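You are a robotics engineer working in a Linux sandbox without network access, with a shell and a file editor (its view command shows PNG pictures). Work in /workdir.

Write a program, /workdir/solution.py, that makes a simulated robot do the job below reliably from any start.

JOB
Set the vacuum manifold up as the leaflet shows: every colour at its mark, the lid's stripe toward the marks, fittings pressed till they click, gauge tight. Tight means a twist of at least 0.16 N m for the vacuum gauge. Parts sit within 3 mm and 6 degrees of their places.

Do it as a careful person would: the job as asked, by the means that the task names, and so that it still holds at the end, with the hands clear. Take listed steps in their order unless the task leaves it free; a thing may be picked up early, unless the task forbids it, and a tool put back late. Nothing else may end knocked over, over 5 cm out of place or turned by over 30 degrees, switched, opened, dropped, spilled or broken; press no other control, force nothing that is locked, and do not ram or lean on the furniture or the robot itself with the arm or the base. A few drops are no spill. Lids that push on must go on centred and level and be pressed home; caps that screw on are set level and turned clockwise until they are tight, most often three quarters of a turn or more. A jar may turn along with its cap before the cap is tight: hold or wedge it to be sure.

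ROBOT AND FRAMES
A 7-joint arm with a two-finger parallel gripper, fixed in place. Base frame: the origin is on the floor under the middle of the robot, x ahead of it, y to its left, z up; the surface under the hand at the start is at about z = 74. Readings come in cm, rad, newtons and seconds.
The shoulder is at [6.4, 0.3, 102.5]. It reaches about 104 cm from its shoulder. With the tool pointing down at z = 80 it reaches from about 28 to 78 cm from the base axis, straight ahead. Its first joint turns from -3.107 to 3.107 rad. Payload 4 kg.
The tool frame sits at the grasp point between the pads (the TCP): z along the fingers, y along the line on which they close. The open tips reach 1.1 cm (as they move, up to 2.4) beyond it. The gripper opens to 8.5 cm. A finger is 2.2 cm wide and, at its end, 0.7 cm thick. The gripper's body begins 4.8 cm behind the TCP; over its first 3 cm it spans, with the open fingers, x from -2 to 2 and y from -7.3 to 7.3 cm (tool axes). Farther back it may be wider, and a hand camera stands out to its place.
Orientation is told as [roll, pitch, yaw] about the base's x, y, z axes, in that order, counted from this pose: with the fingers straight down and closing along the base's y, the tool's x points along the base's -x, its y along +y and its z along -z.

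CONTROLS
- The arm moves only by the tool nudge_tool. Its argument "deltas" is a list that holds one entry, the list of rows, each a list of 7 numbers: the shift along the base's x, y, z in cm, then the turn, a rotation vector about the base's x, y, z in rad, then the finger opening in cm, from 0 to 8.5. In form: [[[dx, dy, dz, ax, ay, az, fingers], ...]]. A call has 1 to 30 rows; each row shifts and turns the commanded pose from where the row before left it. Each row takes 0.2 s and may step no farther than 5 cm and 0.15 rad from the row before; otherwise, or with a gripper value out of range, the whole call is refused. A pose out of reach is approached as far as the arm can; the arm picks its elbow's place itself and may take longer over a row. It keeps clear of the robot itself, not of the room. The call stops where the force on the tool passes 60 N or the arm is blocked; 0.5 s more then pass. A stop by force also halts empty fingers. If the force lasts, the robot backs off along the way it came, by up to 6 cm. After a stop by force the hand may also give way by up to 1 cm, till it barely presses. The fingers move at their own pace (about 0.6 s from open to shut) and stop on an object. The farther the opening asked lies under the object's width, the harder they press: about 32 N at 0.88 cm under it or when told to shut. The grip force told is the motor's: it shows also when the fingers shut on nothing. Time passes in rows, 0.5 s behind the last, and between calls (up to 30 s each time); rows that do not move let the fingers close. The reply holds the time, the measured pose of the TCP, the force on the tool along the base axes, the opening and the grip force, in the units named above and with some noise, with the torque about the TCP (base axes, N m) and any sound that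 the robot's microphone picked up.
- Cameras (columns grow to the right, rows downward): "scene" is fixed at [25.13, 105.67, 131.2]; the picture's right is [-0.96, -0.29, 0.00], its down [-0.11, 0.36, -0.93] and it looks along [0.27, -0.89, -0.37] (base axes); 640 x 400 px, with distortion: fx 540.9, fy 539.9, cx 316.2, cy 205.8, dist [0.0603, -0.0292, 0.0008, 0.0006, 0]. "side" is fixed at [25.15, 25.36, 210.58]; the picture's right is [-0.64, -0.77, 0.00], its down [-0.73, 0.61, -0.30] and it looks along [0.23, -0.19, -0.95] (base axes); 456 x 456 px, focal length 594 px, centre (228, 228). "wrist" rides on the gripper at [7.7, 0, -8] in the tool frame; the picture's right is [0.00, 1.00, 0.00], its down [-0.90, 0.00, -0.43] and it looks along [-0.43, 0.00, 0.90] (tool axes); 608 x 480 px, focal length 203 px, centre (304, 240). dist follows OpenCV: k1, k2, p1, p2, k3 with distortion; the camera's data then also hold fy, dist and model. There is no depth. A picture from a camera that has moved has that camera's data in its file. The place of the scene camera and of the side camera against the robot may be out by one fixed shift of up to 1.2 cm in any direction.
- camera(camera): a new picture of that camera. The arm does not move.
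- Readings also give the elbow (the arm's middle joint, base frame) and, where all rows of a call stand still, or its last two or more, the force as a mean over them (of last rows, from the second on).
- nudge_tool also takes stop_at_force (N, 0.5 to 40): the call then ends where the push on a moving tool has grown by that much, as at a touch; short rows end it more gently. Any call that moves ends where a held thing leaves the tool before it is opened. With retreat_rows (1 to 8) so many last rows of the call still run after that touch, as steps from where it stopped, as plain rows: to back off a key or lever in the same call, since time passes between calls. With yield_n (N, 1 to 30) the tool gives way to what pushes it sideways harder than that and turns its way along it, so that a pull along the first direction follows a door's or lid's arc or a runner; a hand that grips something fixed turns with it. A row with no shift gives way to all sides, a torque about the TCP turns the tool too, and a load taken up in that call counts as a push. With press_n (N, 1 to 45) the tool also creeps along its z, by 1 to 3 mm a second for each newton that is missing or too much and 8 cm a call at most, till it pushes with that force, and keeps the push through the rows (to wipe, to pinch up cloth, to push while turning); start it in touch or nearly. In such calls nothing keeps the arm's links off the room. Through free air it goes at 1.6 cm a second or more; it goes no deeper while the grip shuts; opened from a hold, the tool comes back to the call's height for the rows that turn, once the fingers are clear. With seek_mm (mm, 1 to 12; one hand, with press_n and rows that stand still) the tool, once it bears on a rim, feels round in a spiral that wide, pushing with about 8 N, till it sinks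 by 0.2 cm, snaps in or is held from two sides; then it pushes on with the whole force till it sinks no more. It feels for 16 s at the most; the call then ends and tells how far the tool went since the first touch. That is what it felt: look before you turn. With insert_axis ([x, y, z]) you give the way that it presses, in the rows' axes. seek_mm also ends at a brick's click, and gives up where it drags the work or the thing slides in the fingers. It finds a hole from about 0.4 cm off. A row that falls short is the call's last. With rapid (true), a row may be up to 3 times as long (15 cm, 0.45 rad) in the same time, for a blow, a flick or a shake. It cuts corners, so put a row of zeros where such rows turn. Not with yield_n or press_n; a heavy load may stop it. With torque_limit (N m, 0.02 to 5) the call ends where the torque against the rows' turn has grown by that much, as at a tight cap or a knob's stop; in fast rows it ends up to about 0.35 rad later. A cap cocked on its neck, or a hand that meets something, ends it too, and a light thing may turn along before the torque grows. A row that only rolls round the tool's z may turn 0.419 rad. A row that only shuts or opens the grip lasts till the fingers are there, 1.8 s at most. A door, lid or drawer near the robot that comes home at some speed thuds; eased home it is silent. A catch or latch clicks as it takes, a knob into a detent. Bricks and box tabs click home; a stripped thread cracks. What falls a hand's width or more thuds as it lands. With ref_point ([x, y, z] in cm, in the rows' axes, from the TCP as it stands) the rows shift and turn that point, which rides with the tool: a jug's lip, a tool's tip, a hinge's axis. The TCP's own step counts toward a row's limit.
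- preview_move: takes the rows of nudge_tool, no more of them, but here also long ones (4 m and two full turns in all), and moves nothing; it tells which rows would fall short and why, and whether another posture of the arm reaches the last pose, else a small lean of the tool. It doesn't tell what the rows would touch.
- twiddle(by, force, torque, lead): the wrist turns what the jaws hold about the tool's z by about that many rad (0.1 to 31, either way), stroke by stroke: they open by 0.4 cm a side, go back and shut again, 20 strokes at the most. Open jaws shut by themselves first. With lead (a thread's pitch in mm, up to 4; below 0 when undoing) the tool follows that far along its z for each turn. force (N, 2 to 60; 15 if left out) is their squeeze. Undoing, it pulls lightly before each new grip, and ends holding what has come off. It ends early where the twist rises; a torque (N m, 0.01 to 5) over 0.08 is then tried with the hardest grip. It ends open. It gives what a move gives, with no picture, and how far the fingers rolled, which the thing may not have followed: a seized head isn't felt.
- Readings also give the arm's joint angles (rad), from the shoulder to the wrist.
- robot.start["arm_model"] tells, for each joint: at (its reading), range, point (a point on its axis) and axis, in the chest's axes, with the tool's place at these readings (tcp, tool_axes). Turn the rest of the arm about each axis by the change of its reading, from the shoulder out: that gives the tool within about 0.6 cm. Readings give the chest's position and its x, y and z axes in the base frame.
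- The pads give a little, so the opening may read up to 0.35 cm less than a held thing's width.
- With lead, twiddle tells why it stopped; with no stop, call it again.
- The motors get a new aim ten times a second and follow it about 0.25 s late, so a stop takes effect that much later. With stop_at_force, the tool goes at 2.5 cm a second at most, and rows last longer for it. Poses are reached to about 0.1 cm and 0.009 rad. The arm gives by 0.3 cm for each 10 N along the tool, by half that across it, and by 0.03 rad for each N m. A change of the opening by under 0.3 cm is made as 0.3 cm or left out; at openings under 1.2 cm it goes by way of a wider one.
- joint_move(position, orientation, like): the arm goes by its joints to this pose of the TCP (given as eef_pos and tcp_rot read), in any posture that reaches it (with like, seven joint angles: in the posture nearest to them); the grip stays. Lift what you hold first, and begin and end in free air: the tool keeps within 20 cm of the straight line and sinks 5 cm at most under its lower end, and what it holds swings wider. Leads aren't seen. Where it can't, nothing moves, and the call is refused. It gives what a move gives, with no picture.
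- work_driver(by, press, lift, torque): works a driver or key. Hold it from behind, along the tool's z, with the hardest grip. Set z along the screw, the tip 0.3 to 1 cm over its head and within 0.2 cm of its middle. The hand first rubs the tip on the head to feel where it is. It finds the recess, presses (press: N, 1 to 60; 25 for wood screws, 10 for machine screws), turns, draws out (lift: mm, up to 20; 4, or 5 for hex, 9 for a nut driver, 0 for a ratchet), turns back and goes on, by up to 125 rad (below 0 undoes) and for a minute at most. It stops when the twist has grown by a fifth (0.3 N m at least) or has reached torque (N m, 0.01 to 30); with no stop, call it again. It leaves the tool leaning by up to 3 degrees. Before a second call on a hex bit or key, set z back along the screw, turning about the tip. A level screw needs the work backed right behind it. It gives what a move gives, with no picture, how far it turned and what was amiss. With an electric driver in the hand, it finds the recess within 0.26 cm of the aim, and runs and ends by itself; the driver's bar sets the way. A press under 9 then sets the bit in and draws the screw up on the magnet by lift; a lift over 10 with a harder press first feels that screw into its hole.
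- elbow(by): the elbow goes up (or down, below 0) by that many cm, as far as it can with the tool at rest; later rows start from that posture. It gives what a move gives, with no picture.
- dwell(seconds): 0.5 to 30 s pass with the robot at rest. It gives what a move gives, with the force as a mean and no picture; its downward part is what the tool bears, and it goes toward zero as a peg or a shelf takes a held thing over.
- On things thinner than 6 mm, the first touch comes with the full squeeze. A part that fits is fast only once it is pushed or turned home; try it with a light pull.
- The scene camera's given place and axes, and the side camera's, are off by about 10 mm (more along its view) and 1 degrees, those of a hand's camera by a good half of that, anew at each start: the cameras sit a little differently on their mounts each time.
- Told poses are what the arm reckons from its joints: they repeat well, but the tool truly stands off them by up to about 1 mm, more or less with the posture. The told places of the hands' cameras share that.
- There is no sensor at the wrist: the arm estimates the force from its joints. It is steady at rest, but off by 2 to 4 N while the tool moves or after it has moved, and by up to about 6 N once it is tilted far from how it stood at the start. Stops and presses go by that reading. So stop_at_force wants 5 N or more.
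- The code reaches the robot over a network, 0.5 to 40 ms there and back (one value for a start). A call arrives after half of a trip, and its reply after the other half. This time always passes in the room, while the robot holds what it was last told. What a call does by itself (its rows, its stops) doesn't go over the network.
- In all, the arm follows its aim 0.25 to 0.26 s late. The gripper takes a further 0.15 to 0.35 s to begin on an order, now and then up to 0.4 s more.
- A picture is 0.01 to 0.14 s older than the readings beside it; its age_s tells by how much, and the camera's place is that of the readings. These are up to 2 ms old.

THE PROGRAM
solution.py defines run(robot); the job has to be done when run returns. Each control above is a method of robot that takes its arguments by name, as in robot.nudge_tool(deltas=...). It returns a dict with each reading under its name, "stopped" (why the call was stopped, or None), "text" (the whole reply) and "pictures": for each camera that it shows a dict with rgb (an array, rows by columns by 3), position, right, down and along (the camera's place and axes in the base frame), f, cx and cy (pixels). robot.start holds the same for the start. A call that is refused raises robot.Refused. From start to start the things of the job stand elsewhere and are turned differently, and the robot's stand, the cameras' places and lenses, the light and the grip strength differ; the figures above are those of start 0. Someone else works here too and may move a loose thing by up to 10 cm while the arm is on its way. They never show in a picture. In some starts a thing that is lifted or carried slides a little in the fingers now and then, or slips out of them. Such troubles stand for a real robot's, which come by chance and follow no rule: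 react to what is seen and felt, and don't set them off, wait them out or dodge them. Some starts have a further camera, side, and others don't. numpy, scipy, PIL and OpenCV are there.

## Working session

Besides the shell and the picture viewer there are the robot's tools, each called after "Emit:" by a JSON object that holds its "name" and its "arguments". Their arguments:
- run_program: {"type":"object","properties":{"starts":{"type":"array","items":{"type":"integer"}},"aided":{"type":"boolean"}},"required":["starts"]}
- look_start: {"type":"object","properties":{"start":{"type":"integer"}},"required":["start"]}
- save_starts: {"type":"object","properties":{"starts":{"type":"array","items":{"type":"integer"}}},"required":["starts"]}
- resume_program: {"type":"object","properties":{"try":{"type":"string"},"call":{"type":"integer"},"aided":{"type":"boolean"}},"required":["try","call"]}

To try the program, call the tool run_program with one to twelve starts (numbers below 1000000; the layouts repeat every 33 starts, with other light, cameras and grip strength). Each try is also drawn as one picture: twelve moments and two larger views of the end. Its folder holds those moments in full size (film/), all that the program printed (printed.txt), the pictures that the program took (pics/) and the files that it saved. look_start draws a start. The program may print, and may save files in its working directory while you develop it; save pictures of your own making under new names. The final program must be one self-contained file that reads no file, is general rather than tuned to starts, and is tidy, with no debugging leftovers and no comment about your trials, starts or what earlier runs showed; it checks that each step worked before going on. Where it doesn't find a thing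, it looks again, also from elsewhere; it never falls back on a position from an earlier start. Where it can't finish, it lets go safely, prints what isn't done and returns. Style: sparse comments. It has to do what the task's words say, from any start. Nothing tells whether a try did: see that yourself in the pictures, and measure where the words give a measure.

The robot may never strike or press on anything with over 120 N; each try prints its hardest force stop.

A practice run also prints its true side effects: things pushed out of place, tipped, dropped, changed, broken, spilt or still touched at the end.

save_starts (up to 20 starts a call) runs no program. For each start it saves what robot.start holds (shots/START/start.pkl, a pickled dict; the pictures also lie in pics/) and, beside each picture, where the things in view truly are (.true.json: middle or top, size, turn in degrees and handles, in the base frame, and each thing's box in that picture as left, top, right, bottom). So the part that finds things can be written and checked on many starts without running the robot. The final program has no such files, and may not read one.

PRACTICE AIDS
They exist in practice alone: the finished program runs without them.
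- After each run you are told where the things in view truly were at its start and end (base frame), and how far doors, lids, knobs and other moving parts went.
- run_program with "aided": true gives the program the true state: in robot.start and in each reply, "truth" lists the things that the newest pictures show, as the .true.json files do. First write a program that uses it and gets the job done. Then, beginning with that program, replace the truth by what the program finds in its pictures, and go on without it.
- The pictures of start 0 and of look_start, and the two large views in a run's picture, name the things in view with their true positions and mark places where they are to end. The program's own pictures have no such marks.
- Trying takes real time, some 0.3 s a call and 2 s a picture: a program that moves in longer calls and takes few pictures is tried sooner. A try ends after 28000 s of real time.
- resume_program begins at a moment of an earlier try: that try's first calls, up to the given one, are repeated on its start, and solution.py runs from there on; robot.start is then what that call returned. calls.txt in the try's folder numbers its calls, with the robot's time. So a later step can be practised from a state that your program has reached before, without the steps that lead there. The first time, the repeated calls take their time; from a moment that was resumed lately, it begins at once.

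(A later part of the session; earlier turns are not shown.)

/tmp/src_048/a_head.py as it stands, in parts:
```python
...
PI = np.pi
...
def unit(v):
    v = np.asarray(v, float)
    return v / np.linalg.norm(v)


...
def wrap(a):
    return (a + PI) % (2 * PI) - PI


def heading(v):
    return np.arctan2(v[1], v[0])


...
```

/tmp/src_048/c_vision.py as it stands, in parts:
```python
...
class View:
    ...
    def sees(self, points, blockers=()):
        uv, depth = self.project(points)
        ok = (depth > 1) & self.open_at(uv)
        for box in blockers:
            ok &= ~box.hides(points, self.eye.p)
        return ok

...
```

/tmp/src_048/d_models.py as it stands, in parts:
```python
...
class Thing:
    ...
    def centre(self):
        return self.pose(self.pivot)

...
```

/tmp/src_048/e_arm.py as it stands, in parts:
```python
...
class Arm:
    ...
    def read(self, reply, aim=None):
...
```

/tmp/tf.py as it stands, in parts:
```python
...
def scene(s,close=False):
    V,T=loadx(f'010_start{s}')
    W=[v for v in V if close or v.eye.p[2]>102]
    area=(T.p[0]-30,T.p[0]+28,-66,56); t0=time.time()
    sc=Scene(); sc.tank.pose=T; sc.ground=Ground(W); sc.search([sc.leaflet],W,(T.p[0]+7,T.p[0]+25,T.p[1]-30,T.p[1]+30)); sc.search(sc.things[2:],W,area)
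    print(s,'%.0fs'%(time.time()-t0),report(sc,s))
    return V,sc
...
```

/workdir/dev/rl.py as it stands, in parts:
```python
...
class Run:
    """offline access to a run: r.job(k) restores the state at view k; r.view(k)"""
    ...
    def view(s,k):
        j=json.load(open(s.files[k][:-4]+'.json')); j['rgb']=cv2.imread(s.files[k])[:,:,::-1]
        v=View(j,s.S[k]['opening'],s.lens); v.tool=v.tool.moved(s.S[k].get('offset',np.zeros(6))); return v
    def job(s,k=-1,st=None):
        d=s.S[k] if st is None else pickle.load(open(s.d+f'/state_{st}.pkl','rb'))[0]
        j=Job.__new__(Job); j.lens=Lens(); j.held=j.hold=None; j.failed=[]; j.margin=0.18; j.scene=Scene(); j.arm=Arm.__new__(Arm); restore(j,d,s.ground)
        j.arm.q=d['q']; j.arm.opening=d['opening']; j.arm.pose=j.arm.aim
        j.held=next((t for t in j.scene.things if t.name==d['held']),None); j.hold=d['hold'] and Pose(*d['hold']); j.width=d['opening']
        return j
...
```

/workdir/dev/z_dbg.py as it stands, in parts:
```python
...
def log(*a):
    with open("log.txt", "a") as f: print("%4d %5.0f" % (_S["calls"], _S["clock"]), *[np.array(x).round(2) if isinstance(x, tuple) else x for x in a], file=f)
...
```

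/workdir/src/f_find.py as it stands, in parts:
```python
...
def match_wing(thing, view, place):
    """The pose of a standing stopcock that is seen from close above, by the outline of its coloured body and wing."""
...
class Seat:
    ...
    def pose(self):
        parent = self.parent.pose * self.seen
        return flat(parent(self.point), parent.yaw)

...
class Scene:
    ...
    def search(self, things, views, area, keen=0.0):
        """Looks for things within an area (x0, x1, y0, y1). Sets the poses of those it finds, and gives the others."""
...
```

View /workdir/v/a.png

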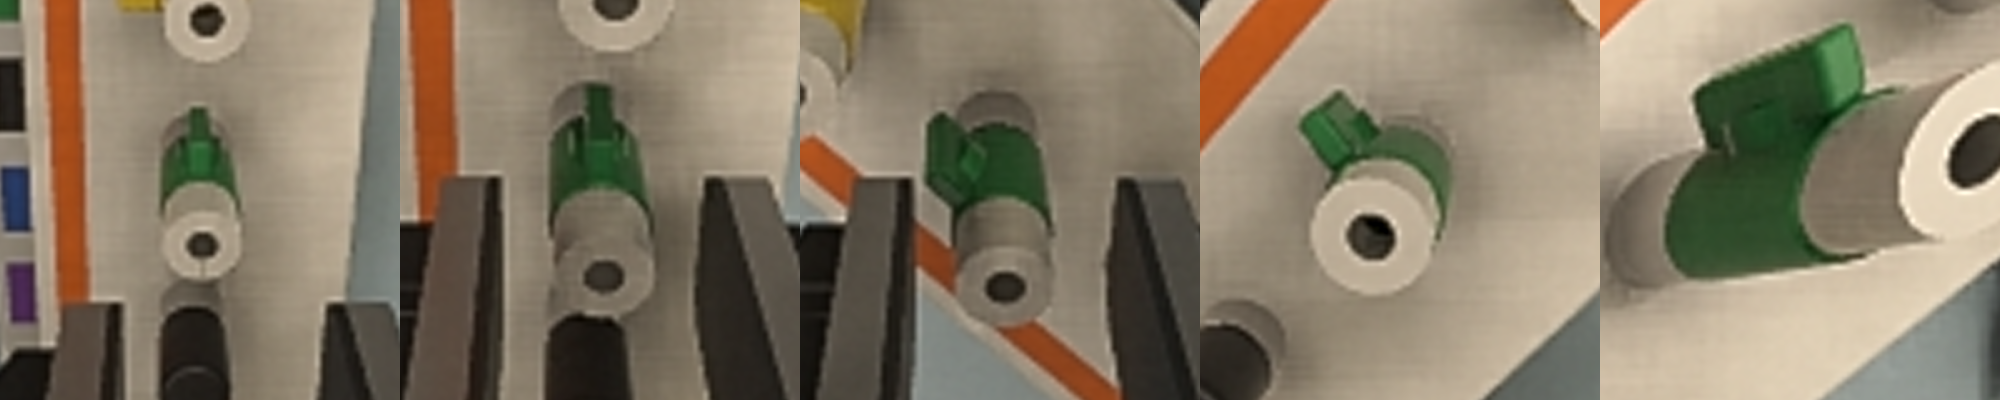

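```bash
cd /workdir; python3 - <<'E'
import glob,re
rows=[]
for d in sorted(glob.glob('runs/04[0-9]*')+glob.glob('runs/03[6-9]*')):
    try: L=open(d+'/log.txt').read().split('\n')
    except: continue
    w=[];name=None
    for i,l in enumerate(L):
        m=re.search(r'(\w+ stopcock) trouble',l)
        if m: name=m.group(1); w=[]
        m=re.search(r'  wing (\S+) \(was (\S+)\) score (\S+)',l)
        if m: w.append((float(m.group(1)),float(m.group(2)),float(m.group(3))))
        m=re.search(r'  shut (\S+) of',l)
        if m: sh=m.group(1)
        m=re.search(r'  turn (\S+) rel (\S+)',l)
        if m and w:
            if len(w)>1: print(d[5:],name,'shut',sh,'turn',m.group(1),'rel',m.group(2),'d %.1f'%(w[-1][0]-w[-2][0]),[x[2] for x in w])
            w=[]
E
```

```text
036_start46 red stopcock shut 1.12 turn 75.8 rel 44.9 d -4.0 [0.92, 0.97, 0.89]
036_start46 blue stopcock shut 1.05 turn 86.7 rel 67.3 d -9.8 [0.94, 0.93]
036_start46 purple stopcock shut 1.05 turn 119.8 rel 67.5 d -2.5 [0.93, 0.96]
036_start46 yellow stopcock shut 1.05 turn 113.9 rel 22.4 d -0.6 [0.92, 0.96]
036_start52 blue stopcock shut 1.04 turn 126.1 rel 22.5 d -1.8 [0.95, 0.96]
036_start59 yellow stopcock shut 1.04 turn 70.3 rel 22.6 d 0.7 [0.98, 0.98]
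036_start59 green stopcock shut 1.12 turn 124.6 rel 0.1 d 1.2 [0.95, 0.94]
036_start59 purple stopcock shut 1.12 turn 123.8 rel 45.1 d -4.7 [0.95, 0.96]
036_start66 green stopcock shut 1.07 turn 57.6 rel 22.4 d 0.7 [0.93, 0.93]
036_start89 yellow stopcock shut 1.04 turn 104.2 rel 22.5 d -0.8 [0.96, 0.96]
036_start89 green stopcock shut 1.04 turn 116.9 rel 22.6 d -1.9 [0.93, 0.95]
036_start89 purple stopcock shut 1.12 turn 69.5 rel 45.3 d -5.0 [0.96, 0.97]
036_start89 red stopcock shut 1.04 turn 114.3 rel 22.8 d -1.8 [0.85, 0.86]
036_start89 blue stopcock shut 1.12 turn 113.6 rel 44.7 d -7.2 [0.95, 0.94]
040_start103 red stopcock shut 1.04 turn -155.6 rel -22.8 d 2.0 [0.92, 0.86, 0.84]
040_start103 yellow stopcock shut 1.12 turn 129.8 rel 0.3 d 0.5 [0.97, 0.91, 0.94]
040_start67 red stopcock shut 1.04 turn -59.1 rel -22.5 d 0.8 [0.96, 0.97]
040_start67 purple stopcock shut 1.04 turn 99.5 rel 22.4 d -1.2 [0.95, 0.96]
040_start67 blue stopcock shut 1.04 turn 100.5 rel 22.4 d -0.9 [0.95, 0.96]
040_start69 yellow stopcock shut 1.04 turn 57.4 rel 22.9 d 0.9 [0.98, 0.99]
040_start69 blue stopcock shut 1.04 turn 89.3 rel 22.8 d -0.8 [0.96, 0.97]
040_start69 purple stopcock shut 1.12 turn 116.4 rel 44.8 d -5.3 [0.95, 0.98]
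040_start72 yellow stopcock shut 1.12 turn 89.8 rel -0.1 d 5.3 [0.95, 0.98]
040_start72 purple stopcock shut 1.09 turn 100.5 rel 22.5 d -1.5 [0.96, 0.96]
040_start74 purple stopcock shut 1.05 turn 87.6 rel 22.7 d -2.8 [0.93, 0.95]
040_start76 purple stopcock shut 1.04 turn 57.0 rel 22.5 d -0.3 [0.96, 0.96]
040_start77 blue stopcock shut 1.05 turn 132.5 rel 22.6 d 0.5 [0.95, 0.95]
040_start77 purple stopcock shut 1.05 turn 164.6 rel 22.7 d 0.5 [0.94, 0.96]
041_start136 red stopcock shut 1.04 turn -86.7 rel -22.2 d 1.7 [0.96, 0.92]
041_start136 purple stopcock shut 1.12 turn -145.6 rel -45.1 d 5.5 [0.94, 0.97]
041_start136 green stopcock shut 1.12 turn 132.0 rel -0.0 d -1.1 [0.94, 0.94]
041_start51 green stopcock shut 1.05 turn -111.7 rel -22.4 d 3.0 [0.93, 0.95]
041_start51 blue stopcock shut 1.05 turn 129.3 rel 22.5 d 0.7 [0.94, 0.95]
041_start53 red stopcock shut 1.05 turn 0.4 rel 22.5 d -0.4 [0.97, 0.98]
041_start53 yellow stopcock shut 1.05 turn 80.4 rel 22.7 d 0.1 [0.97, 0.98]
041_start53 blue stopcock shut 1.13 turn 101.7 rel 45.0 d -2.0 [0.96, 0.97]
041_start53 green stopcock shut 1.05 turn 85.3 rel 22.7 d -0.1 [0.9, 0.94]
041_start54 yellow stopcock shut 1.05 turn 130.0 rel 22.6 d -1.4 [0.95, 0.95]
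041_start54 purple stopcock shut 1.11 turn 98.5 rel 45.2 d -5.6 [0.95, 0.97]
046_start57 blue stopcock shut 1.04 turn 56.5 rel 22.7 d 0.0 [0.96, 0.98]
046_start60 red stopcock shut 1.04 turn 15.2 rel 22.7 d -1.8 [0.97, 0.97]
046_start60 yellow stopcock shut 1.04 turn 123.2 rel 22.7 d -2.5 [0.95, 0.95]
046_start60 blue stopcock shut 1.04 turn 113.6 rel 22.8 d -2.3 [0.93, 0.94]
046_start60 purple stopcock shut 1.04 turn 91.6 rel 22.4 d -2.0 [0.92, 0.92, 0.95]
046_start62 yellow stopcock shut 1.04 turn 103.9 rel 22.5 d 0.6 [0.97, 0.96]
046_start62 blue stopcock shut 1.04 turn 70.0 rel 22.7 d 0.5 [0.94, 0.94]
046_start62 purple stopcock shut 1.04 turn 109.9 rel 67.5 d -0.9 [0.94, 0.96]
046_start63 purple stopcock shut 1.05 turn 72.6 rel 22.3 d -2.7 [0.95, 0.96]
046_start63 blue stopcock shut 1.05 turn 102.6 rel 22.6 d -2.4 [0.94, 0.96]
046_start65 green stopcock shut 1.12 turn 83.1 rel 45.0 d -3.5 [0.92, 0.95]
046_start65 blue stopcock shut 1.12 turn 103.8 rel 44.7 d -3.0 [0.95, 0.95]
046_start65 yellow stopcock shut 1.05 turn 87.6 rel 22.5 d 1.2 [0.97, 0.97]
046_start65 purple stopcock shut 1.05 turn 104.0 rel 22.5 d -0.6 [0.95, 0.97]
048_start200 red stopcock shut 1.04 turn -115.3 rel -22.4 d 2.3 [0.86, 0.91]
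048_start203 blue stopcock shut 1.04 turn 103.0 rel 22.7 d 1.5 [0.95, 0.96]
048_start203 green stopcock shut 1.12 turn 89.1 rel 45.1 d -5.1 [0.95, 0.97]
048_start203 purple stopcock shut 1.04 turn 122.1 rel 22.3 d 0.4 [0.96, 0.96]
048_start205 red stopcock shut 1.08 turn -149.7 rel -22.4 d 2.2 [0.85, 0.85]
048_start205 green stopcock shut 1.08 turn 103.1 rel 22.3 d -3.4 [0.91, 0.96]
048_start205 blue stopcock shut 1.03 turn 66.2 rel 22.5 d -0.8 [0.92, 0.92, 0.95]
048_start213 yellow stopcock shut 1.09 turn 137.0 rel 22.4 d -1.2 [0.93, 0.93]
048_start213 purple stopcock shut 1.04 turn 118.1 rel 22.6 d -1.0 [0.95, 0.96]
048_start213 blue stopcock shut 1.04 turn 107.9 rel 22.4 d -1.4 [0.93, 0.96]
048_start220 red stopcock shut 1.03 turn 131.0 rel 22.6 d 0.6 [0.82, 0.85]
048_start220 green stopcock shut 1.12 turn 109.0 rel 45.2 d -3.6 [0.92, 0.96]
048_start229 blue stopcock shut 1.04 turn 157.9 rel 22.6 d -1.5 [0.96, 0.91, 0.91]
```

```bash
cd /workdir; grep -n "class Stopcock" -A32 src/d_models.py; grep -n "def shut" -A32 src/g_job.py; grep -n "def lift" -A26 src/g_job.py; grep -n "def let_go" -A22 src/g_job.py
```

```text
195:class Stopcock(Thing):
196-    length, radius, pivot, spin = 3.2, 0.61, (0, 0, 1.55), 0.3
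197-    width, lows, high = 1.15, (2.32,), 3.2
198-    least, sure, pitches = 0.45, 0.35, (90, -90, 0, -30, 30, 62)
199-    slots = [(BARS[0][0], y, 1.5) for y in BAR_HOLES]
200-    head = [Shape(ring(0.575, 3.18), "lighter", normal=Z), hole(0.23, 0, 0, 3.18, on=0)]
201-
202-    def __init__(self, colour):
203-        super().__init__(colour + " stopcock")
204-        self.colour, self.keys = colour, [(colour, self.pivot)]
205-        self.model = [drum("pale", 0, 0.8, 0.2), drum(colour, 0.8, 2.25, 0.6), drum("pale", 2.25, 3.18, 0.575),
206-                      Shape(corners((0.5, -0.12, 0.87), (1.19, 0.12, 2.27)), colour), hole(0.23, 0, 0, 3.18, on=2)]
207-        self.samples = samples(colour, ("pale", 0.2, 0.8, 0.2), (colour, 0.8, 2.25, 0.6), ("pale", 2.25, 3.2, 0.57),
208-                               ends=[("pale", 0.25, 0.42, 3.2, 1), ("pale", -0.15, 0.03, 3.2, 1)])
209-
210-    def solids(self, pose):
211-        return super().solids(pose) + [Box(pose, (0, -0.1, 0.9), (1.2, 0.1, 2.25))]
212-
213-    def ledges(self):
214-        return lattice([0.8, 1.17], [0], [0.95, 1.4, 1.85, 2.25]).reshape(-1, 3)
215-
216-
217-class Column(Thing):
218-    length, radius, pivot, least = 7.0, 0.76, (0, 0, 4.5), 0.42
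219-    slope, pitches = 0.037, (90, 72, 0, -20, 20)
220-    width, lows, high = 1.5, (3.4, 4.2, 2.6, 4.9, 1.8), 6.8
221-    slots = [(BARS[1][0], y, 1.4) for y in BAR_HOLES]
222-
223-    def __init__(self, colour):
224-        super().__init__(colour + " column")
225-        self.colour, self.keys = colour, [(colour, (0, 0, 5.6))]
226-        tip = Shape(np.r_[ring(0.09, 0.02), ring(0.18, 0.18), ring(0.19, 0.8)], "pale")
227-        self.model = [tip, drum("pale", 0.8, 1.24, 0.32, 0.73), drum("pale", 1.24, 4.46, 0.74), drum(colour, 4.46, 6.6, 0.755), drum(colour, 6.8, 7.0, 0.95),
375:    def shut(self, thing, grip):
376-        """Closes the fingers on a thing, which thereby lines up with the pads."""
377-        arm = self.arm
378-        arm.clicked = False
379-        arm.stay(1, grip=0)
380-        log("  shut %.2f of %.2f" % (arm.opening, grip.width), arm.reply["gripper_force"], arm.force, arm.stopped)  #DBG
381-        if arm.opening < 0.2 or abs(arm.opening - grip.width + 0.1) > 0.4 and not grip.rough:
382-            raise Setback("the grip is not right")
383-        self.failed.pop()
384-        self.held, self.grip, self.width = thing, grip, arm.opening + 0.1 if grip.rough else grip.width
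385-        self.hold = hold = arm.pose.inv() * thing.pose
386-        if grip.rough:
387-            return
388-        pinch = hold.inv()((0, 0, finger_tip(grip.width) - 0.7))
389-        if thing.keys:
390-            pinch, change = Z * pinch[2], align(hold.R[:, 2], hold.R[:, 2] * (1, 0, 1))
391-        else:
392-            k = np.abs(hold.R[1]).argmax()
393-            pinch[k], change = 0, align(hold.R[:, k], Y * np.sign(hold.R[1, k]))
394-        self.hold = Pose(hold(pinch) * (1, 0, 1), change) * Pose(-hold(pinch)) * hold
395-
396-    def holding(self):
397-        return bool(self.held) and self.arm.opening > max(0.15, 0.15 if self.grip.rough else self.width - 0.5)
398-
399-    def check_grip(self):
400-        if not self.holding():
401-            raise Setback("it has slipped out")
402-
403-    def check_hold(self, view):
404-        """Refines where the held thing sits in the fingers; it may have slid."""
405-        self.check_grip()
406-        thing, own = self.held, copy(view)
407-        own.tool = Pose()
316:    def lift_height(self, thing, tool, gap):
317-        return next((h for h in np.arange(3.0, 14) if gap(tool + h * Z) > 0.9), 14.0)
318-
319-    def shunned(self, tool, more=()):
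320-        """Whether a tool pose is much like one that has been tried in vain."""
321-        return any(np.linalg.norm(tool.p - other.p) < 0.6 and np.linalg.norm(rotvec(tool.R @ other.R.T)) < 0.1 for other in [*self.failed, *more])
322-
323-    def choose(self, thing, grips, target, tries=24):
324-        """A grip, its opening and the way to it, such that the thing can then be carried to the target."""
325-        seen = []
326-        for grip, opening in self.takes(thing, grips):
327-            tool = thing.pose * grip.pose
328-            ends = not self.shunned(tool, seen) and reachable(tool) and self.puts(thing, grip.pose, grip.width, target)
329-            if not ends:
330-                continue
331-            seen.append(tool)
332-            if len(seen) > tries:
333-                break
334-            laden = self.clearance(grip.width, thing=thing, hold=grip.pose.inv())
335-            lifted = tool + self.lift_height(thing, tool, laden) * Z
336-            for way, q in plans(self.arm.q, self.arm.aim, tool + 3.5 * Z, self.clearance(opening), [tool, lifted]):
337-                for end in ends[:8]:
338-                    if any(plans(q, lifted, end + target.above * Z, laden, [end])):
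339-                        log("  grip", "cost %.2f" % grip.cost, "open %.2f" % opening, "lean %.0f" % np.degrees(between(tool.R[:, 2], -Z)), grip.pose.p, "axis", grip.pose.R[2], "tried", len(seen))  #DBG
340-                        return grip, opening, way
341-        return None
342-
--
422:    def lift(self):
423-        """Lifts the held thing clear, and sees that it still sits well in the fingers."""
424-        arm, before = self.arm, self.hold
425-        self.lifted = self.lift_height(self.held, arm.aim, self.clearance(self.width, thing=self.held, hold=self.hold))
426-        self.idle = arm.force
427-        self.move(arm.aim + 1 * Z, step=0.4, stop_at_force=9)
428-        self.move(arm.aim + (self.lifted - 1) * Z, step=2)
429-        if self.grip.rough:
430-            self.width = arm.opening + 0.1
431-            return self.check_grip()
432-        self.check_hold(self.look())
433-        pinch = Z * (finger_tip(self.width) - 0.7)
434-        slide = np.linalg.norm(self.hold(before.inv()(pinch)) - pinch)
435-        if slide > max(0.3, self.grip.contact - 0.7) and self.slid is not self.held:
436-            self.slid = self.held
437-            raise Setback("it slides in the fingers")
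438-
439-    def carry(self, target):
440-        """Brings the held thing over the target."""
441-        arm, thing = self.arm, self.held
442-        gap = self.clearance(self.width, thing=thing, hold=self.hold)
443-        for end in self.puts(thing, self.hold.inv(), self.width, target, -0.2):
444-            for way, _ in plans(arm.q, arm.aim, end + target.above * Z, gap, [end]):
445-                self.move(*way, step=3, swing=0.12)
446-                return end
447-        self.failed.append(thing.pose * self.hold.inv())
448-        raise Setback("no way to carry it")
450:    def let_go(self):
451-        """Opens the fingers as far as there is room, and draws them back."""
452-        arm, thing = self.arm, self.held
453-        thing.pose, self.held, self.hold = arm.pose * self.hold, None, None
454-        others = self.scene.obstacles(thing)
455-        opening = max([self.width + 0.3] + [o for o in self.width + np.array([0.5, 0.7, 1.0, 1.4]) if o <= OPEN and others.hand_gap(arm.pose, o) > 0.3])
456-        arm.stay(1, grip=opening)
457-        arm.stay(2)
458-        gap = self.clearance(opening)
459-        steps = [[arm.aim + d * h for h in np.arange(0.7, 12, 0.7)] for d in (Z, -arm.aim.R[:, 2], unit(Z - arm.aim.R[:, 2]))]
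460-        steps = [s[:next((k for k in range(3, len(s)) if gap(s[k]) > 1.3), len(s)) + 1] for s in steps]
461-        way = max(steps, key=lambda s: min(gap(pose) for pose in s) - 9 * (track(arm.q, s[-1:]) is None))
462-        self.move(way[1], step=0.5)
463-        self.move(way[-1], step=1.5)
464-        arm.aim = arm.pose
```

```bash
cd /workdir/dev; grep -n "FACET" ../src/*.py | cut -c1-220; cat > t_wing2.py <<'E'
from rl import *
import re
out=[]
for d in sorted(glob.glob('/workdir/runs/04[0168]*')):
    name=os.path.basename(d)
    try: r=Run(name)
    except Exception as e: continue
    L=open(d+'/log.txt').read().split('\n'); ev={}; k=0; nm=None; w=False
    for l in L:
        m=re.search(r'  look (\d+)',l)
        if m: k=int(m.group(1))
        m=re.search(r'(\w+ stopcock) trouble',l)
        if m: nm=m.group(1); w=True
        m=re.search(r'  shut (\S+) of',l)
        if m: sh=float(m.group(1))
        m=re.search(r'  turn (\S+) rel (\S+)',l)
        if m and w: ev[nm]=(k,sh,float(m.group(1)),float(m.group(2))); w=False
    est={n:[] for n in ev}
    if not ev: continue
    for k in range(min(e[0] for e in ev.values())+1,len(r.S)):
        try: j=r.job(k)
        except Exception: continue
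        v=None
        eye=(j.arm.aim*r.lens.mount).p
        for t in j.scene.stopcocks:
            if t.name in ev and t.done and t.pose and k>ev[t.name][0] and 7<np.linalg.norm(eye-t.centre)<17:
                aside=wrap(heading(eye-t.centre)-t.pose.yaw)
                steep=unit(eye-t.centre)[2]
                if abs(aside)<0.5 or steep>0.93:
                    v=v or r.view(k)
                    if not v.sees(t.centre[None])[0]: continue
                    res=match_wing(t,v,t.pose.p)
                    if res.score>0.9: est[t.name].append(np.degrees(wrap(res.pose.yaw-j.scene.tank.pose.yaw+PI/2)))
    for n,e in ev.items():
        if est[n]: print(name,n,'shut',e[1],'turn',e[2],'rel',e[3],'err %.1f'%np.median(est[n]),len(est[n]),flush=True)
E
timeout 550 python3 t_wing2.py > /tmp/w2.txt 2>&1; awk '{print $5,$7,$9,$11,$12,$1,$2}' /tmp/w2.txt | sort -k1,1n | column -c 200
```

```text
../src/d_models.py:9:FACET = PI / 8  # a stopcock's head has sixteen sides
../src/h_steps.py:287:            self.move(*next(filter(None, (self.rolls(aside - a * np.sign(aside)) for a in (0, FACET, 2 * PI))), [arm.aim]))
../src/h_steps.py:291:        first = next((aside + k * FACET for k in sorted(range(-8, 9), key=abs) if self.rolls(aside + k * FACET, error + 0.05 * np.sign(error))), 0)
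../src/h_steps.py:295:        self.move(*self.rolls((wrap(thing.pose.yaw - arm.pose.yaw) + FACET / 2) % FACET - FACET / 2) or [arm.aim])bash: column: command not found
```

```bash
awk '{printf "%s %6s %6s %5s %s %s %s\n",$5,$7,$9,$11,$12,substr($1,1,3) substr($1,10),substr($2,1,1)}' /tmp/w2.txt | sort -k1,1n | paste - - - | expand -t 40; grep -v " shut " /tmp/w2.txt | head
```

```text
1.03  131.0   22.6  -1.5 1 048220 r     1.04   15.2   22.7   1.2 3 04660 r      1.04   56.5   22.7  -1.3 3 04657 b
1.04   57.4   22.9  -0.7 4 04069 y      1.04   70.0   22.7   0.3 3 04662 b      1.04   89.3   22.8  -0.1 4 04069 b
1.04   99.5   22.4  -0.4 6 04067 p      1.04  -59.1  -22.5   1.1 2 04067 r      1.04  -86.7  -22.2   0.7 3 041136 r
1.04  103.0   22.7   0.6 7 048203 b     1.04  103.9   22.5   1.0 2 04662 y      1.04  113.6   22.8  -0.5 2 04660 b
1.04  118.1   22.6  -1.1 1 048213 p     1.04  123.2   22.7 -14.7 2 04660 y      1.04 -115.3  -22.4 -83.0 2 048200 r
1.04 -155.6  -22.8   0.7 5 040103 r     1.05    0.4   22.5  -0.1 4 04153 r      1.05   72.6   22.3   5.3 2 04663 p
1.05   80.4   22.7   0.0 2 04153 y      1.05  104.0   22.5   2.6 1 04665 p      1.05  130.0   22.6   0.4 1 04154 y
1.05  132.5   22.6  -0.4 5 04077 b      1.05  164.6   22.7   6.9 2 04077 p      1.05 -111.7  -22.4   2.3 5 04151 g
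1.09  137.0   22.4   1.5 1 048213 y     1.11   65.8   -0.4  -0.7 2 04663 g      1.11   66.9    0.4  -1.9 5 04154 b
1.11   81.0   -0.3   0.1 5 04663 r      1.11   83.3    0.0  -0.8 3 04663 y      1.11  -56.4    0.2   0.7 2 04074 y
1.11  -62.8    0.0   0.8 3 04154 g      1.11  127.9   -0.2   1.4 3 04154 r      1.11  131.1    0.1   3.2 1 04151 r
1.11  148.2   -0.1  -8.2 1 04074 r      1.11  150.2    0.2  -5.3 1 04074 g      1.11 -129.0   -0.3   0.9 3 04074 b
1.12   23.0   -0.1 -27.9 1 04067 g      1.12   27.1   -0.1   0.9 3 04150 g      1.12   44.2    0.1   0.3 4 04150 b
1.12   57.0   -0.2   1.2 4 04657 r      1.12   57.7    0.1   1.1 2 04069 r      1.12   60.4    0.0 166.8 1 041136 b
1.12   72.2   -0.3   4.7 6 048220 b     1.12   73.7    0.1  -0.3 7 04662 g      1.12   76.4    0.2   0.8 1 048200 p
1.12   82.8    0.2  -1.7 4 048213 r     1.12   83.1   45.0  -0.4 4 04665 g      1.12   87.4    0.0  -1.3 3 04069 g
1.12   87.4    0.3   4.9 4 04072 b      1.12   88.6    0.1   2.7 7 048200 y     1.12   88.6    0.1  -1.1 5 04649 b
1.12   89.1   45.1 -10.8 2 048203 g     1.12   89.7   -0.1   0.0 2 04072 g      1.12   89.8   -0.1  -1.2 4 04072 y
1.12   89.9    0.2   0.1 9 048203 y     1.12  -16.6   -0.0  -2.2 4 048213 g     1.12  -39.4    0.2   3.6 3 048203 r
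1.12  -67.4    0.2   1.3 7 048220 y     1.12  -70.8   -0.0  -2.7 2 04076 r      1.12  101.3    0.1  -6.9 2 04660 g
1.12  101.8    0.1   0.6 3 040103 b     1.12  103.8   44.7  -1.0 4 04665 b      1.12  109.0   45.2   2.1 5 048220 g
1.12  110.2   -0.0   2.9 4 04150 y      1.12  115.4    0.3  -2.6 1 04649 p      1.12  117.3    0.5   2.1 3 04657 y
1.12  133.1   -0.5   2.3 3 04072 r      1.12  134.9    0.1   1.0 3 04665 r      1.12  143.0   -0.0   0.2 5 048200 b
1.12  145.0    0.0  -2.2 2 04076 g      1.12  145.9   -0.1   2.5 9 040103 g     1.12  146.0    0.3  79.1 1 04076 b
1.12  148.4    0.3   2.5 6 04649 r      1.12  168.0    0.3   2.7 3 04662 r      1.12  169.7    0.2   3.4 5 04076 y
1.12 -162.0    0.0   5.4 5 040103 p     1.13   -4.6    0.0  -0.3 1 048205 r     1.13   68.9    0.3   2.1 3 04077 y
1.13   69.4    0.0   1.1 5 04147 g      1.13   89.7   -0.2   0.6 1 048229 p     1.13   98.4    0.2   2.2 2 048229 g
1.13  -50.3   -0.3   2.9 2 04153 p      1.13  -83.9   -0.2 -28.6 1 04147 b      1.13  -85.6    0.0   1.1 3 04647 b
1.13  133.4    0.2   4.7 1 048229 y     1.13  134.1    0.3  -0.0 2 04077 r      1.13  144.7   -0.2   0.7 2 04647 g
1.13  145.6   -0.1   1.1 3 04647 r      1.13  147.4    0.2   3.0 3 04147 r      
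```

```bash
cd /workdir; sed -n 1,315p src/g_job.py
```

```text
# ---------------------------------------------------------------- the job

HOME = Pose((50, 0, 103), aimed(0, 0.25, 0))
TRIES = 6
MARGIN = 0.18  # that the fingers keep from other things
PRESSES = (15, 24, 30, 36, 44)
FORK = 0.6  # the fingers' opening for pushing


class Setback(Exception):
    """A step went wrong and has to be begun again."""


class Hand:
    """Looking, taking and carrying."""

    def __init__(self, robot):
        self.robot, self.arm, self.lens, self.scene = robot, Arm(robot), Lens(), Scene()
        self.held, self.hold, self.grip, self.width, self.lifted, self.slid = None, None, None, 0.0, 0.0, None
        self.troubles = (Setback, robot.Refused, ValueError)
        self.rounds, self.doubted, self.idle, self.failed, self.margin = 0, np.zeros(3), np.zeros(3), [], MARGIN

    def look(self):
        view = View(self.robot.camera(camera="wrist")["pictures"]["wrist"], self.arm.opening, self.lens)
        self.lens.offsets.append(view.tool.twist_to(self.arm.pose))
        view.tool = view.tool.moved(np.median(self.lens.offsets, 0))
        return view

    def clearance(self, *openings, thing=None, hold=None):
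        """A function that tells how far the hand, and a thing held in it, keep from everything else."""
        obstacles = self.scene.obstacles(thing)
        load = hold(thing.hull()) if hold else None
        return lambda pose: min([obstacles.hand_gap(pose, o) for o in openings] + ([obstacles.gap(pose(load))] if hold else []))

    def move(self, *poses, **options):
        if not self.arm.move(*poses, **options):
            raise Setback(self.arm.stopped)

    def set_fingers(self, opening):
        """Opens or closes the empty fingers, after rising till they have room for it."""
        arm = self.arm
        if abs(opening - arm.opening) > 0.15:
            gap = self.clearance(*np.linspace(arm.opening, opening, 4))
            self.rise(arm.aim.p[2] + next((h for h in range(12) if gap(arm.aim + h * Z) > 0.7), 12))
            arm.stay(1, grip=opening)

    def go(self, goal, easy=False):
        """Moves to a pose by a clear way, if there is one."""
        gap = self.clearance(self.arm.opening, thing=self.held, hold=self.hold)
        if reachable(goal) and gap(goal) > 0.9:
            for way, q in plans(self.arm.q, self.arm.aim, goal, gap):
                if not easy or abs(q[4]) < 1.5 and abs(q[2]) < 0.9:
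                    self.move(*way)
                    return True
        return False

    def rise(self, height=100.0):
        for shift in (Z * (height - self.arm.aim.p[2]), Z * 0.6 * (height - self.arm.aim.p[2]) - 5 * X, 4 * Z, Z):
            if self.arm.aim.p[2] < height and track(self.arm.q, [self.arm.aim + shift]) is not None:
                self.move(self.arm.aim + shift)

    def climb(self, height):
        """Works the hand upward, with small shifts and turns that keep the joints off their limits."""
        gap, q, way = self.clearance(self.arm.opening), self.arm.q, [self.arm.aim]
        while way[-1].p[2] < height:
            steps = [way[-1].moved(np.r_[2.5 * Z + 2.5 * shift, 0.15 * spin]) for shift in (0 * X, X, -X, Y, -Y) for spin in (0 * X, X, -X, Y, -Y, Z, -Z)]
            least = min(gap(way[-1]) - 0.05, 1.0)
            ends = [(end, pose) for pose in steps for end in [track(q, [pose])] if end is not None and gap(pose) > least]
            if not ends:
                break
            q, pose = max(ends, key=lambda e: min(room(e[0]), 0.6) + 0.3 * gap(e[1]) - 0.02 * np.linalg.norm(e[1].p - HOME.p))
            way.append(pose)
        self.move(*way)

    def rest(self):
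        """Takes up the posture from which the table is reached best."""
        self.rise()
        high = HOME + 4 * Z
        if not (self.go(Pose(high.p, self.arm.aim.R)) or self.go(high)):
            self.climb(high.p[2])
        q = postures(high, np.zeros(1))[0]
        if not self.arm.jump(high, q[np.abs(q[:, 4]).argmin()]):
            raise Setback("no way to the rest pose")
        self.arm.stay(2, grip=OPEN)

    def lookouts(self, points, eyes, costs):
        """Clear tool poses that show the points from one of the camera places `eyes`, the cheapest first."""
        outward = heading(points.mean(0) - SHOULDER)
        turns = np.array([self.arm.aim.R] + [aimed(outward + deg(spin), deg(lean), outward) for lean in (0, 15, 30, 45) for spin in range(-150, 151, 30)])
        rays = np.einsum("rji,epj->erpi", turns @ self.lens.mount.R, points[None] - eyes[:, None])
        u, v = np.moveaxis(rays[..., :2] / np.maximum(rays[..., 2:], 0.1), -1, 0)
        hidden = (np.abs(u) > 1.3) | (v < -1.05) | (v > 0.12)
        for solid in self.held.opaque(self.hold) if self.held else ():
            hidden |= solid.hides(self.lens.mount(rays), self.lens.mount.p)
        places = eyes[:, None] - turns @ self.lens.mount.p
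        reach = np.linalg.norm(places - HAND * turns[:, :, 2] - SHOULDER, axis=2)
        cost = np.add.outer(costs, [0.25 * np.linalg.norm(rotvec(R @ self.arm.aim.R.T)) + 0.4 * (1 + R[2, 2]) for R in turns])
        cost += 4 * hidden.mean(2) + 0.3 * np.hypot(u.mean(2), v.mean(2) + 0.35) + 99 * (np.abs(reach - 49) > 22)
        gap = self.clearance(self.width, thing=self.held, hold=self.hold) if self.held else self.clearance(OPEN, 5.0, 1.0)
        poses = (Pose(places[e, r], turns[r]) for e, r in zip(*np.unravel_index(np.argsort(cost, None)[:400], cost.shape)) if cost[e, r] < 90)
        return (pose for pose in poses if gap(pose) > 1.0)

    def peer(self, points, eyes, costs):
        """Takes a picture of the points from the cheapest camera place that can be reached, or else from farther off."""
        if not self.held:
            self.set_fingers(OPEN)
        middle = points.mean(0)
        for stretch in (1, 1.1, 1.5):
            if any(self.go(pose, easy=not self.held) for pose in islice(self.lookouts(points, middle + (eyes - middle) * stretch, costs), 12)):
                return self.look()
            if not self.held:
                self.rest()
        raise Setback("no place to look from")

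    def look_at(self, thing, others=()):
        """A close picture of a thing, from another side than the other views."""
        points = thing.pose(thing.hull())
        points = points[::len(points) // 24 + 1]
        standing = bool(thing.keys) and thing.upright
        winged = thing in self.scene.stopcocks and thing.seat.holds(thing, thing.pose)
        distance, tilt = (9.5, 22) if winged else (12.5, 32 if standing else 18) if thing.keys else (19, 22)
        blockers = [b for b in self.scene.blockers(thing) if b.distance(thing.centre) < 14]
        eyes, costs = [], []
        for slope, azimuth in product((10, 20, 30, 42), range(0, 360, 30)):
            ray = level(deg(azimuth)) * np.sin(deg(slope)) + Z * np.cos(deg(slope))
            hidden = np.any([b.hides(points, thing.centre + ray * distance) for b in blockers] + [np.zeros(len(points))], 0).mean()
            apart = min([np.linalg.norm(np.cross(ray, unit(v.eye.p - thing.centre))) for v in others], default=1)
            behind = winged * (1 - np.cos(deg(azimuth) - thing.pose.yaw))
            for stretch in (1, 1.25, 1.6):
                eyes.append(thing.centre + ray * distance * stretch)
                costs.append(3 * hidden + abs(slope - tilt) / 40 + 1.5 * (stretch - 1) + 4 * max(0, 0.6 - apart) + behind)
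        return self.peer(points, np.array(eyes), np.array(costs))

    def look_down(self, point, height, size):
        """A picture of a square of the table, from about above it."""
        shifts = lattice([-8, -4, 0], [-3, 0, 3], [0, 3, 7]).reshape(-1, 3)
        return self.peer(point + corners((-size, -size, 0), (size, size, 0)), point + height * Z + shifts, np.linalg.norm(shifts, axis=1) / 6)

    def area(self, centre=None, size=0):
        if centre is not None:
            return centre[0] - size, centre[0] + size, centre[1] - size, centre[1] + size
        x, y, _ = self.scene.tank.pose.p
        return x - 32, x + 30, y - 62, y + 62

    def scan(self):
        """Pictures of the whole working area; each round takes them from other places."""
        x, y, _ = self.scene.tank.pose.p + 5 * level(2.4 * self.rounds) * (self.rounds > 0)
        self.rounds += 1
        return [self.look_down(np.array((x + dx, y + dy, TABLE)), 29, 12) for dx, dy in ((-6, 40), (-4, 19), (-12, 0), (-4, -22), (0, -44))]

    def scan_tray(self):
        tray = self.scene.parts_tray.pose
        side = 1 if self.rounds % 2 else -1
        spots = [(-4, 6 * side), (4, -6 * side), (4, 6 * side), (12, 7 * side), (12, -5 * side)] + [(20, 6), (20, -6), (9, 14), (9, -14)] * (self.rounds > 1)
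        return [self.look_down(tray((x, y, 1)), 19.5, 7) for x, y in spots] if tray else []

    def look_closer(self, poses):
        """A picture of the tank from the first of the poses that can be reached, in a list."""
        if not any(self.go(drawn_in(pose)) for pose in poses):
            return []
        view = self.look()
        seen = find_tank([view])
        if seen and np.linalg.norm(seen.p - self.scene.tank.pose.p) > 3.5:
            raise Setback("the tank has been moved")
        return [view]

    def learn_lens(self, views, strict):
        self.scene.tank.pose, agreed = calibrate(self.lens, self.scene.tank.pose, views)
        if strict and not agreed:
            raise Setback("the views of the tank disagree")

    def survey(self, strict):
        """Finds the tank, learns how the camera sits, and looks for all things."""
        scene, near = self.scene, self.look_first()
        marks = scene.tank.pose((0, MARK_Y, MARK_Z))
        self.find_table(near)
        for spin, lean, toward, back in ((110, 5, 0, (7, 0, 14.5)), (60, 30, 90, (4, 0, 16.5)), (-60, 30, -90, (4, 0, 16.5)), (-120, 10, 0, (7, 0, 14.5))):
            R = aimed(deg(spin), deg(lean), deg(toward))
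            near += self.look_closer(Pose(marks - R @ back + rise * Z, R) for rise in (0, 3, 6))
        self.learn_lens(near, strict)
        views = near + self.scan()
        self.find_table(views)
        scene.search([t for t in scene.things[2:] if not t.keys or t in scene.tubes], views, self.area())
        R = aimed(0, deg(5), 0)
        views += self.look_closer(Pose(marks - R @ (8, 0, height), R) for height in range(5, 14))
        self.learn_lens(views, strict)
        scene.search([t for t in scene.things[2:] if not t.keys and not t.pose], views, self.area(), keen=0.08)
        views += self.scan_tray()
        scene.search(scene.things[2:], views, self.area(), keen=0.08)

    def find_table(self, views):
        """Finds the table top, and the leaflet that stands behind the tank."""
        scene = self.scene
        x, y, _ = scene.tank.pose.p
        scene.ground = Ground(views)
        scene.search([scene.leaflet], views, (x + 7, x + 25, y - 30, y + 30))

    def look_first(self):
        """Pictures from the rest pose or beside it, till they show the tank."""
        View(self.robot.start["pictures"]["wrist"], self.arm.opening, self.lens)
        self.rest()
        views = []
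        for shift in ((0, 0, 0), (4, -14, -2), (4, 14, -2), (-6, 0, 3)):
            if self.go(HOME + shift):
                views.append(self.look())
                self.scene.tank.pose = find_tank(views)
                if self.scene.tank.pose:
                    return views
        raise Setback("the tank is not to be seen")

    def confirm(self, thing, views):
        """Fits a thing and its neighbours to new views; looks round it for those that are not where they were."""
        scene, centre = self.scene, thing.centre
        lost = []
        for other in sorted((t for t in scene.things[2:] if t.pose and (t is thing or not t.done)), key=lambda t: bool(t.keys)):
            if other is thing or other.keys and np.linalg.norm(other.centre - centre) < 8 or not other.keys and other.solids(other.pose)[0].distance(centre) < 6:
                result = scene.refit(other, views, (8, 5, 3, 2, 1.5))
                if other is thing and merit(result) < thing.least + 0.15:
                    result = max(result, scene.refit(thing, views, (16, 12, 8, 5, 3, 2, 1.5)), key=merit)
                if other is thing and not thing.keys:
                    result = along_row(thing, result, views, scene.blockers(thing))
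                log("  refit", other.name, "%.2f %d" % (result.score, result.count), result.pose(other.pivot) - other.centre)  #DBG
                placed = other is thing and result.count > 40 and (
                    result.edges > 0.33 and thing.seat.holds(thing, result.pose) or thing.keys and result.edges > 0.45 and scene.slotted(thing, result.pose))
                if placed or merit(result) > other.least + 0.08 and (other is thing or result.count > 120):
                    scene.place(other, result.pose)
                elif other is thing or result.count > 200 and merit(result) < other.least - 0.1:
                    lost.append(other)
        unknown = [t for t in scene.things[2:] if t.keys and (not t.pose or t in lost or thing in lost and t.colour == thing.colour and not t.done
                                                              and np.linalg.norm(t.centre - centre) < 8)]
        wanted = [t for t in lost if not t.keys] + unknown
        missing = scene.search(wanted, views, self.area(centre, 12)) if wanted else []
        log("  searched", [t.name for t in wanted], "missing", [t.name for t in missing]) if wanted else 0  #DBG
        if thing in missing:
            thing.last, thing.pose = thing.pose, None
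        return bool(thing.pose) and np.linalg.norm(thing.centre - centre) < 2

    def hunt(self, thing):
        """Looks for a missing thing round where it was, then on the whole table, then in the tray."""
        scene, views = self.scene, []
        if thing.last:
            spot = np.r_[thing.last(thing.pivot)[:2], max(TABLE, thing.last.p[2] - 3)]
            views = [self.look_down(spot + 7 * level(self.rounds + k * 2 * PI / 3), 20, 7) for k in range(3)]
            scene.search([t for t in scene.things[2:] if not t.pose], views, self.area(spot, 14), keen=0.1)
        for scan in (self.scan, self.scan_tray)[:1 + bool(thing.keys)]:
            if not thing.pose:
                views += scan()
                self.follow_tank(views)
                scene.search([t for t in scene.things[2:] if not t.pose or not t.done], views, self.area(), keen=0.07 if scan == self.scan else 0.14)

    def find(self, thing):
        """Makes sure where a thing is now. Gives the close views that show it."""
        for _ in range(4):
            if not thing.pose:
                self.hunt(thing)
            if thing.pose:
                views = [self.look_at(thing)]
                views.append(self.look_at(thing, views))
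                if self.confirm(thing, views):
                    self.scene.give_way(thing)
                    return views
        raise Setback("not found")

    def follow_tank(self, views):
        """Sees whether the tank has been moved, and if so takes its new place. Tells whether the views show it."""
        scene = self.scene
        result = fit_flat(MARKS, scene.tank.pose, views, reaches=(8, 5, 3, 2), blockers=scene.blockers(scene.tank, self.held) + self.load())
        pose = result.pose if merit(result) > 0.35 else find_tank(views)
        log("  tank %.2f" % merit(result), pose and pose.p - scene.tank.pose.p)  #DBG
        if pose and np.abs(pose.twist_to(scene.tank.pose) * (1, 1, 1, 0, 0, 10)).max() > 0.4:
            scene.place(scene.tank, pose + (TABLE - pose.p[2]) * Z)
        return bool(pose)

    def load(self):
        return self.held.opaque(self.arm.pose * self.hold) if self.held else []

    def check_tank(self):
        """Looks at the marks, to be sure where the tank stands."""
        tank = self.scene.tank
        for height in (19, 27, 33):
            eyes = lattice([-6, 0, 6], [-8, -11, -14], [height, height + 3]).reshape(-1, 3)
            if self.follow_tank([self.peer(tank.pose([mark.centre for mark in MARKS]), tank.pose(eyes), np.abs(eyes[:, 1]) / 20)]):
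                return
        raise Setback("the tank is not to be seen")

    def takes(self, thing, grips, without=()):
        """The grips that are clear and in reach, each with its opening, the best first."""
        obstacles, out = self.scene.obstacles(thing, *without), []
        for grip in grips:
            tool = thing.pose * grip.pose
            if 26 < np.linalg.norm(wrist(tool)) < 72.0:
                options = []
                for slack in (0.35, 0.7, 1.1, 1.8):
                    opening = min(grip.width + slack, OPEN)
                    gap = min(obstacles.hand_gap(tool, opening, 0.8), obstacles.hand_gap(tool, grip.width, 0.8) if slack < 0.4 else 1)
                    if gap < self.margin or min(obstacles.hand_gap(tool + h * Z, opening, 0.2) for h in (0.7, 1.5, 2.5, 3.5)) < self.margin:
                        break
                    options.append((grip.cost + 3 * max(0, 0.32 - gap) + 1.2 * max(0, 0.9 - slack) + 0.1 * abs(slack - 1.1), opening))
                if options:
                    out.append((*min(options), grip))
        return [(grip, opening) for _, opening, grip in sorted(out, key=lambda o: o[0])]

    def puts(self, thing, grip, width, target, least=0.1):
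        """The tool poses that set a gripped thing at the target and can let go there, the best first."""
        obstacles, out = self.scene.obstacles(thing), []
        for pose in target.poses:
            tool = pose * grip
            q = [postures(end, np.zeros(1))[0] for end in (tool, tool + target.above * Z)]
            if len(q[0]) and len(q[1]) and tool.R[2, 2] < 0.05:
                gaps = [min(obstacles.hand_gap(tool + h * Z, width, 1.0), obstacles.hand_gap(tool + h * Z, width + 0.4, 1.0) + 0.15) for h in {0, target.spare}]
                ease = min(room(q[0]).max(), room(q[1]).max(), 0.5)
                if min(max(gaps), ease) > least:
                    out.append((-5 * min(*gaps, 0.6) - 2 * ease + 0.3 * (1 - tool.R[:2, 2] @ unit(tool.p - SHOULDER)[:2]), tool))
        return [tool for _, tool in sorted(out, key=lambda o: o[0])]
```

```bash
cd /workdir; sed -n 343,374p src/g_job.py; sed -n 403,421p src/g_job.py; cat src/z_main.py; cat dev/z_run.py dev/final.sh dev/mk.sh dev/sub.py; grep -n "REACH" src/*.py | cut -c1-160
```

```text
    def reach(self, thing, views, grip, opening, way):
        """Sets the open fingers round a thing, after a last look at it."""
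        arm, before = self.arm, thing.pose
        self.set_fingers(opening)
        self.move(*way)
        arm.stay(2)
        view = self.look()
        alone, result = (self.scene.refit(thing, v) for v in ([view], views + [view, view]))
        aside = np.linalg.norm(np.cross(alone.pose(thing.pivot) - thing.centre, unit(thing.centre - view.eye.p)))
        log("  last look %.2f %d aside %.2f, all %.2f" % (alone.edges, alone.count, aside, result.score), result.pose(thing.pivot) - thing.centre)  #DBG
        if alone.count < 30 or alone.edges > (0.22 if thing.keys else 0.6 * thing.least) and aside < 0.6:
            thing.pose = thing.plumb(result.pose) if before.R[2, 2] > 0.9999 and result.pose.R[2, 2] > 0.99 else result.pose
        elif np.linalg.norm(self.doubted - thing.centre) > 0.4:
            self.doubted = thing.centre
            raise Setback("it has been moved")
        change = align(before.R[:, 2], thing.pose.R[:, 2]) if thing.keys else thing.pose.R @ before.R.T
        tool = Pose(thing.centre, change) * Pose(-before(thing.pivot)) * before * grip.pose
        tool += max(0, 0.25 - self.scene.obstacles(thing).hand_gap(tool, grip.width, 0.5)) * Z
        self.failed.append(before * grip.pose)
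        self.move(arm.exact(tool + 3 * Z), step=1.2)
        if self.scene.obstacles().hand_gap(tool + 1.2 * Z, opening) > 0.3:
            self.move(arm.exact(tool + 1.2 * Z), step=1.2)
        arm.move(arm.exact(tool), step=0.3, stop_at_force=9)
        log("  at grip", arm.pose.p - tool.p, arm.force, arm.stopped)  #DBG
        if arm.pose.p[2] > tool.p[2] + 0.25:
            raise Setback("the fingers met something")

    def take(self, thing, views, grip, opening, way):
        self.reach(thing, views, grip, opening, way)
        self.shut(thing, grip)
        self.lift()

    def check_hold(self, view):
        """Refines where the held thing sits in the fingers; it may have slid."""
        self.check_grip()
        thing, own = self.held, copy(view)
        own.tool = Pose()
        pinch, hold = Z * (finger_tip(self.width) - 0.7), self.hold
        sight = unit((pinch - self.lens.mount.p) * (1, 0, 1))
        axes = np.c_[np.cross(Y, sight), Y, sight]

        def place(x):
            return Pose(pinch + axes @ x[:3], turn(x[3:6])) * Pose(-pinch) * hold * flat((0, 0, 0), x[6])

        spin = thing.spin if thing.keys else 1e-4
        rock = 0.04 if self.grip.by_rim else 0.012
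        firm = fit(thing.model, place, [0.08, 0.1, 0.03, rock, rock, 0.01, spin], [own], (5, 3, 2, 1.5), swell=0.6)
        slid = fit(thing.model, place, [0.4, 0.1, 0.12 if thing.keys else 0.25, rock + 0.01, 0.12, 0.02, spin], [own], (14, 9, 6, 4, 2.5, 1.5), swell=0.6)
        log("  hold firm %.2f %d" % (firm.score, firm.count), firm.x, "slid %.2f" % slid.score, slid.x)  #DBG
        self.hold = (slid if slid.score > 1.15 * firm.score + 0.03 + 0.2 * abs(slid.x[2] * bool(thing.keys)) else firm).pose



def run(robot):
    job = Job(robot)
    if job.begin():
        for things in job.scene.steps:
            if not job.work(things):
                break
    job.end()
def run(robot):
    job = begin(robot, RESUME)
    try:
        if not RESUME:
            job.begin(); mark(job, "survey")
            log("missing", [t.name for t in job.scene.things if not t.pose])
        for k, things in enumerate(job.scene.steps):
            if str(k + 1) in str(UPTO) and not job.work(things):
                for t in things:
                    if not t.done: mark(job, t.name + " False")
                if k in (1, 3): break
        job.end(); mark(job, "end")
    except Exception:
        log(traceback.format_exc()); print(traceback.format_exc()[-150:])
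#!/bin/bash
cd /workdir; cat src/[a-y]_*.py src/z_main.py | grep -v '#DBG' | python3 -c "
import sys,re
s=sys.stdin.read()
s=re.sub(r'\n\n+(\n    def )',r'\n\1',s); s=re.sub(r'\n{4,}','\n\n\n',s)
open('${1:-solution.py}','w').write(s.rstrip('\n')+'\n')"
python3 -m py_compile ${1:-solution.py}; wc ${1:-solution.py}
#!/bin/bash
# mk.sh UPTO [resume state]
cd /workdir/dev; R=None; [ -n "$2" ] && R="'$(ls /workdir/runs/$2*/state_$3.pkl)'"
(cat ../src/[a-y]_*.py; echo "UPTO=$1; RESUME=$R"; cat z_dbg.py ${RUN:-z_run.py}) > /workdir/solution.py; python3 -m py_compile /workdir/solution.py
def sub(f,a,b,n=1):
    f='/workdir/'+f; s=open(f).read(); assert s.count(a)>=1,(f,a); open(f,'w').write(s.replace(a,b) if n==0 else s.replace(a,b,n))
def between_(f,a,b,new):
    f='/workdir/'+f; s=open(f).read(); i=s.index(a); j=s.index(b,i) if b else len(s); open(f,'w').write(s[:i]+new+s[j:])
A,B,C,D,E,F,G,H=['src/'+n+'.py' for n in 'a_head b_const c_vision d_models e_arm f_find g_job h_steps'.split()]
src/e_arm.py:7:OPEN, REACH = 8.5, 88.0
src/f_find.py:131:    points = points[(ground.margin(points) > -1.5) & (np.hypot(points[:, 0], points[:, 1]) < REACH)]
```

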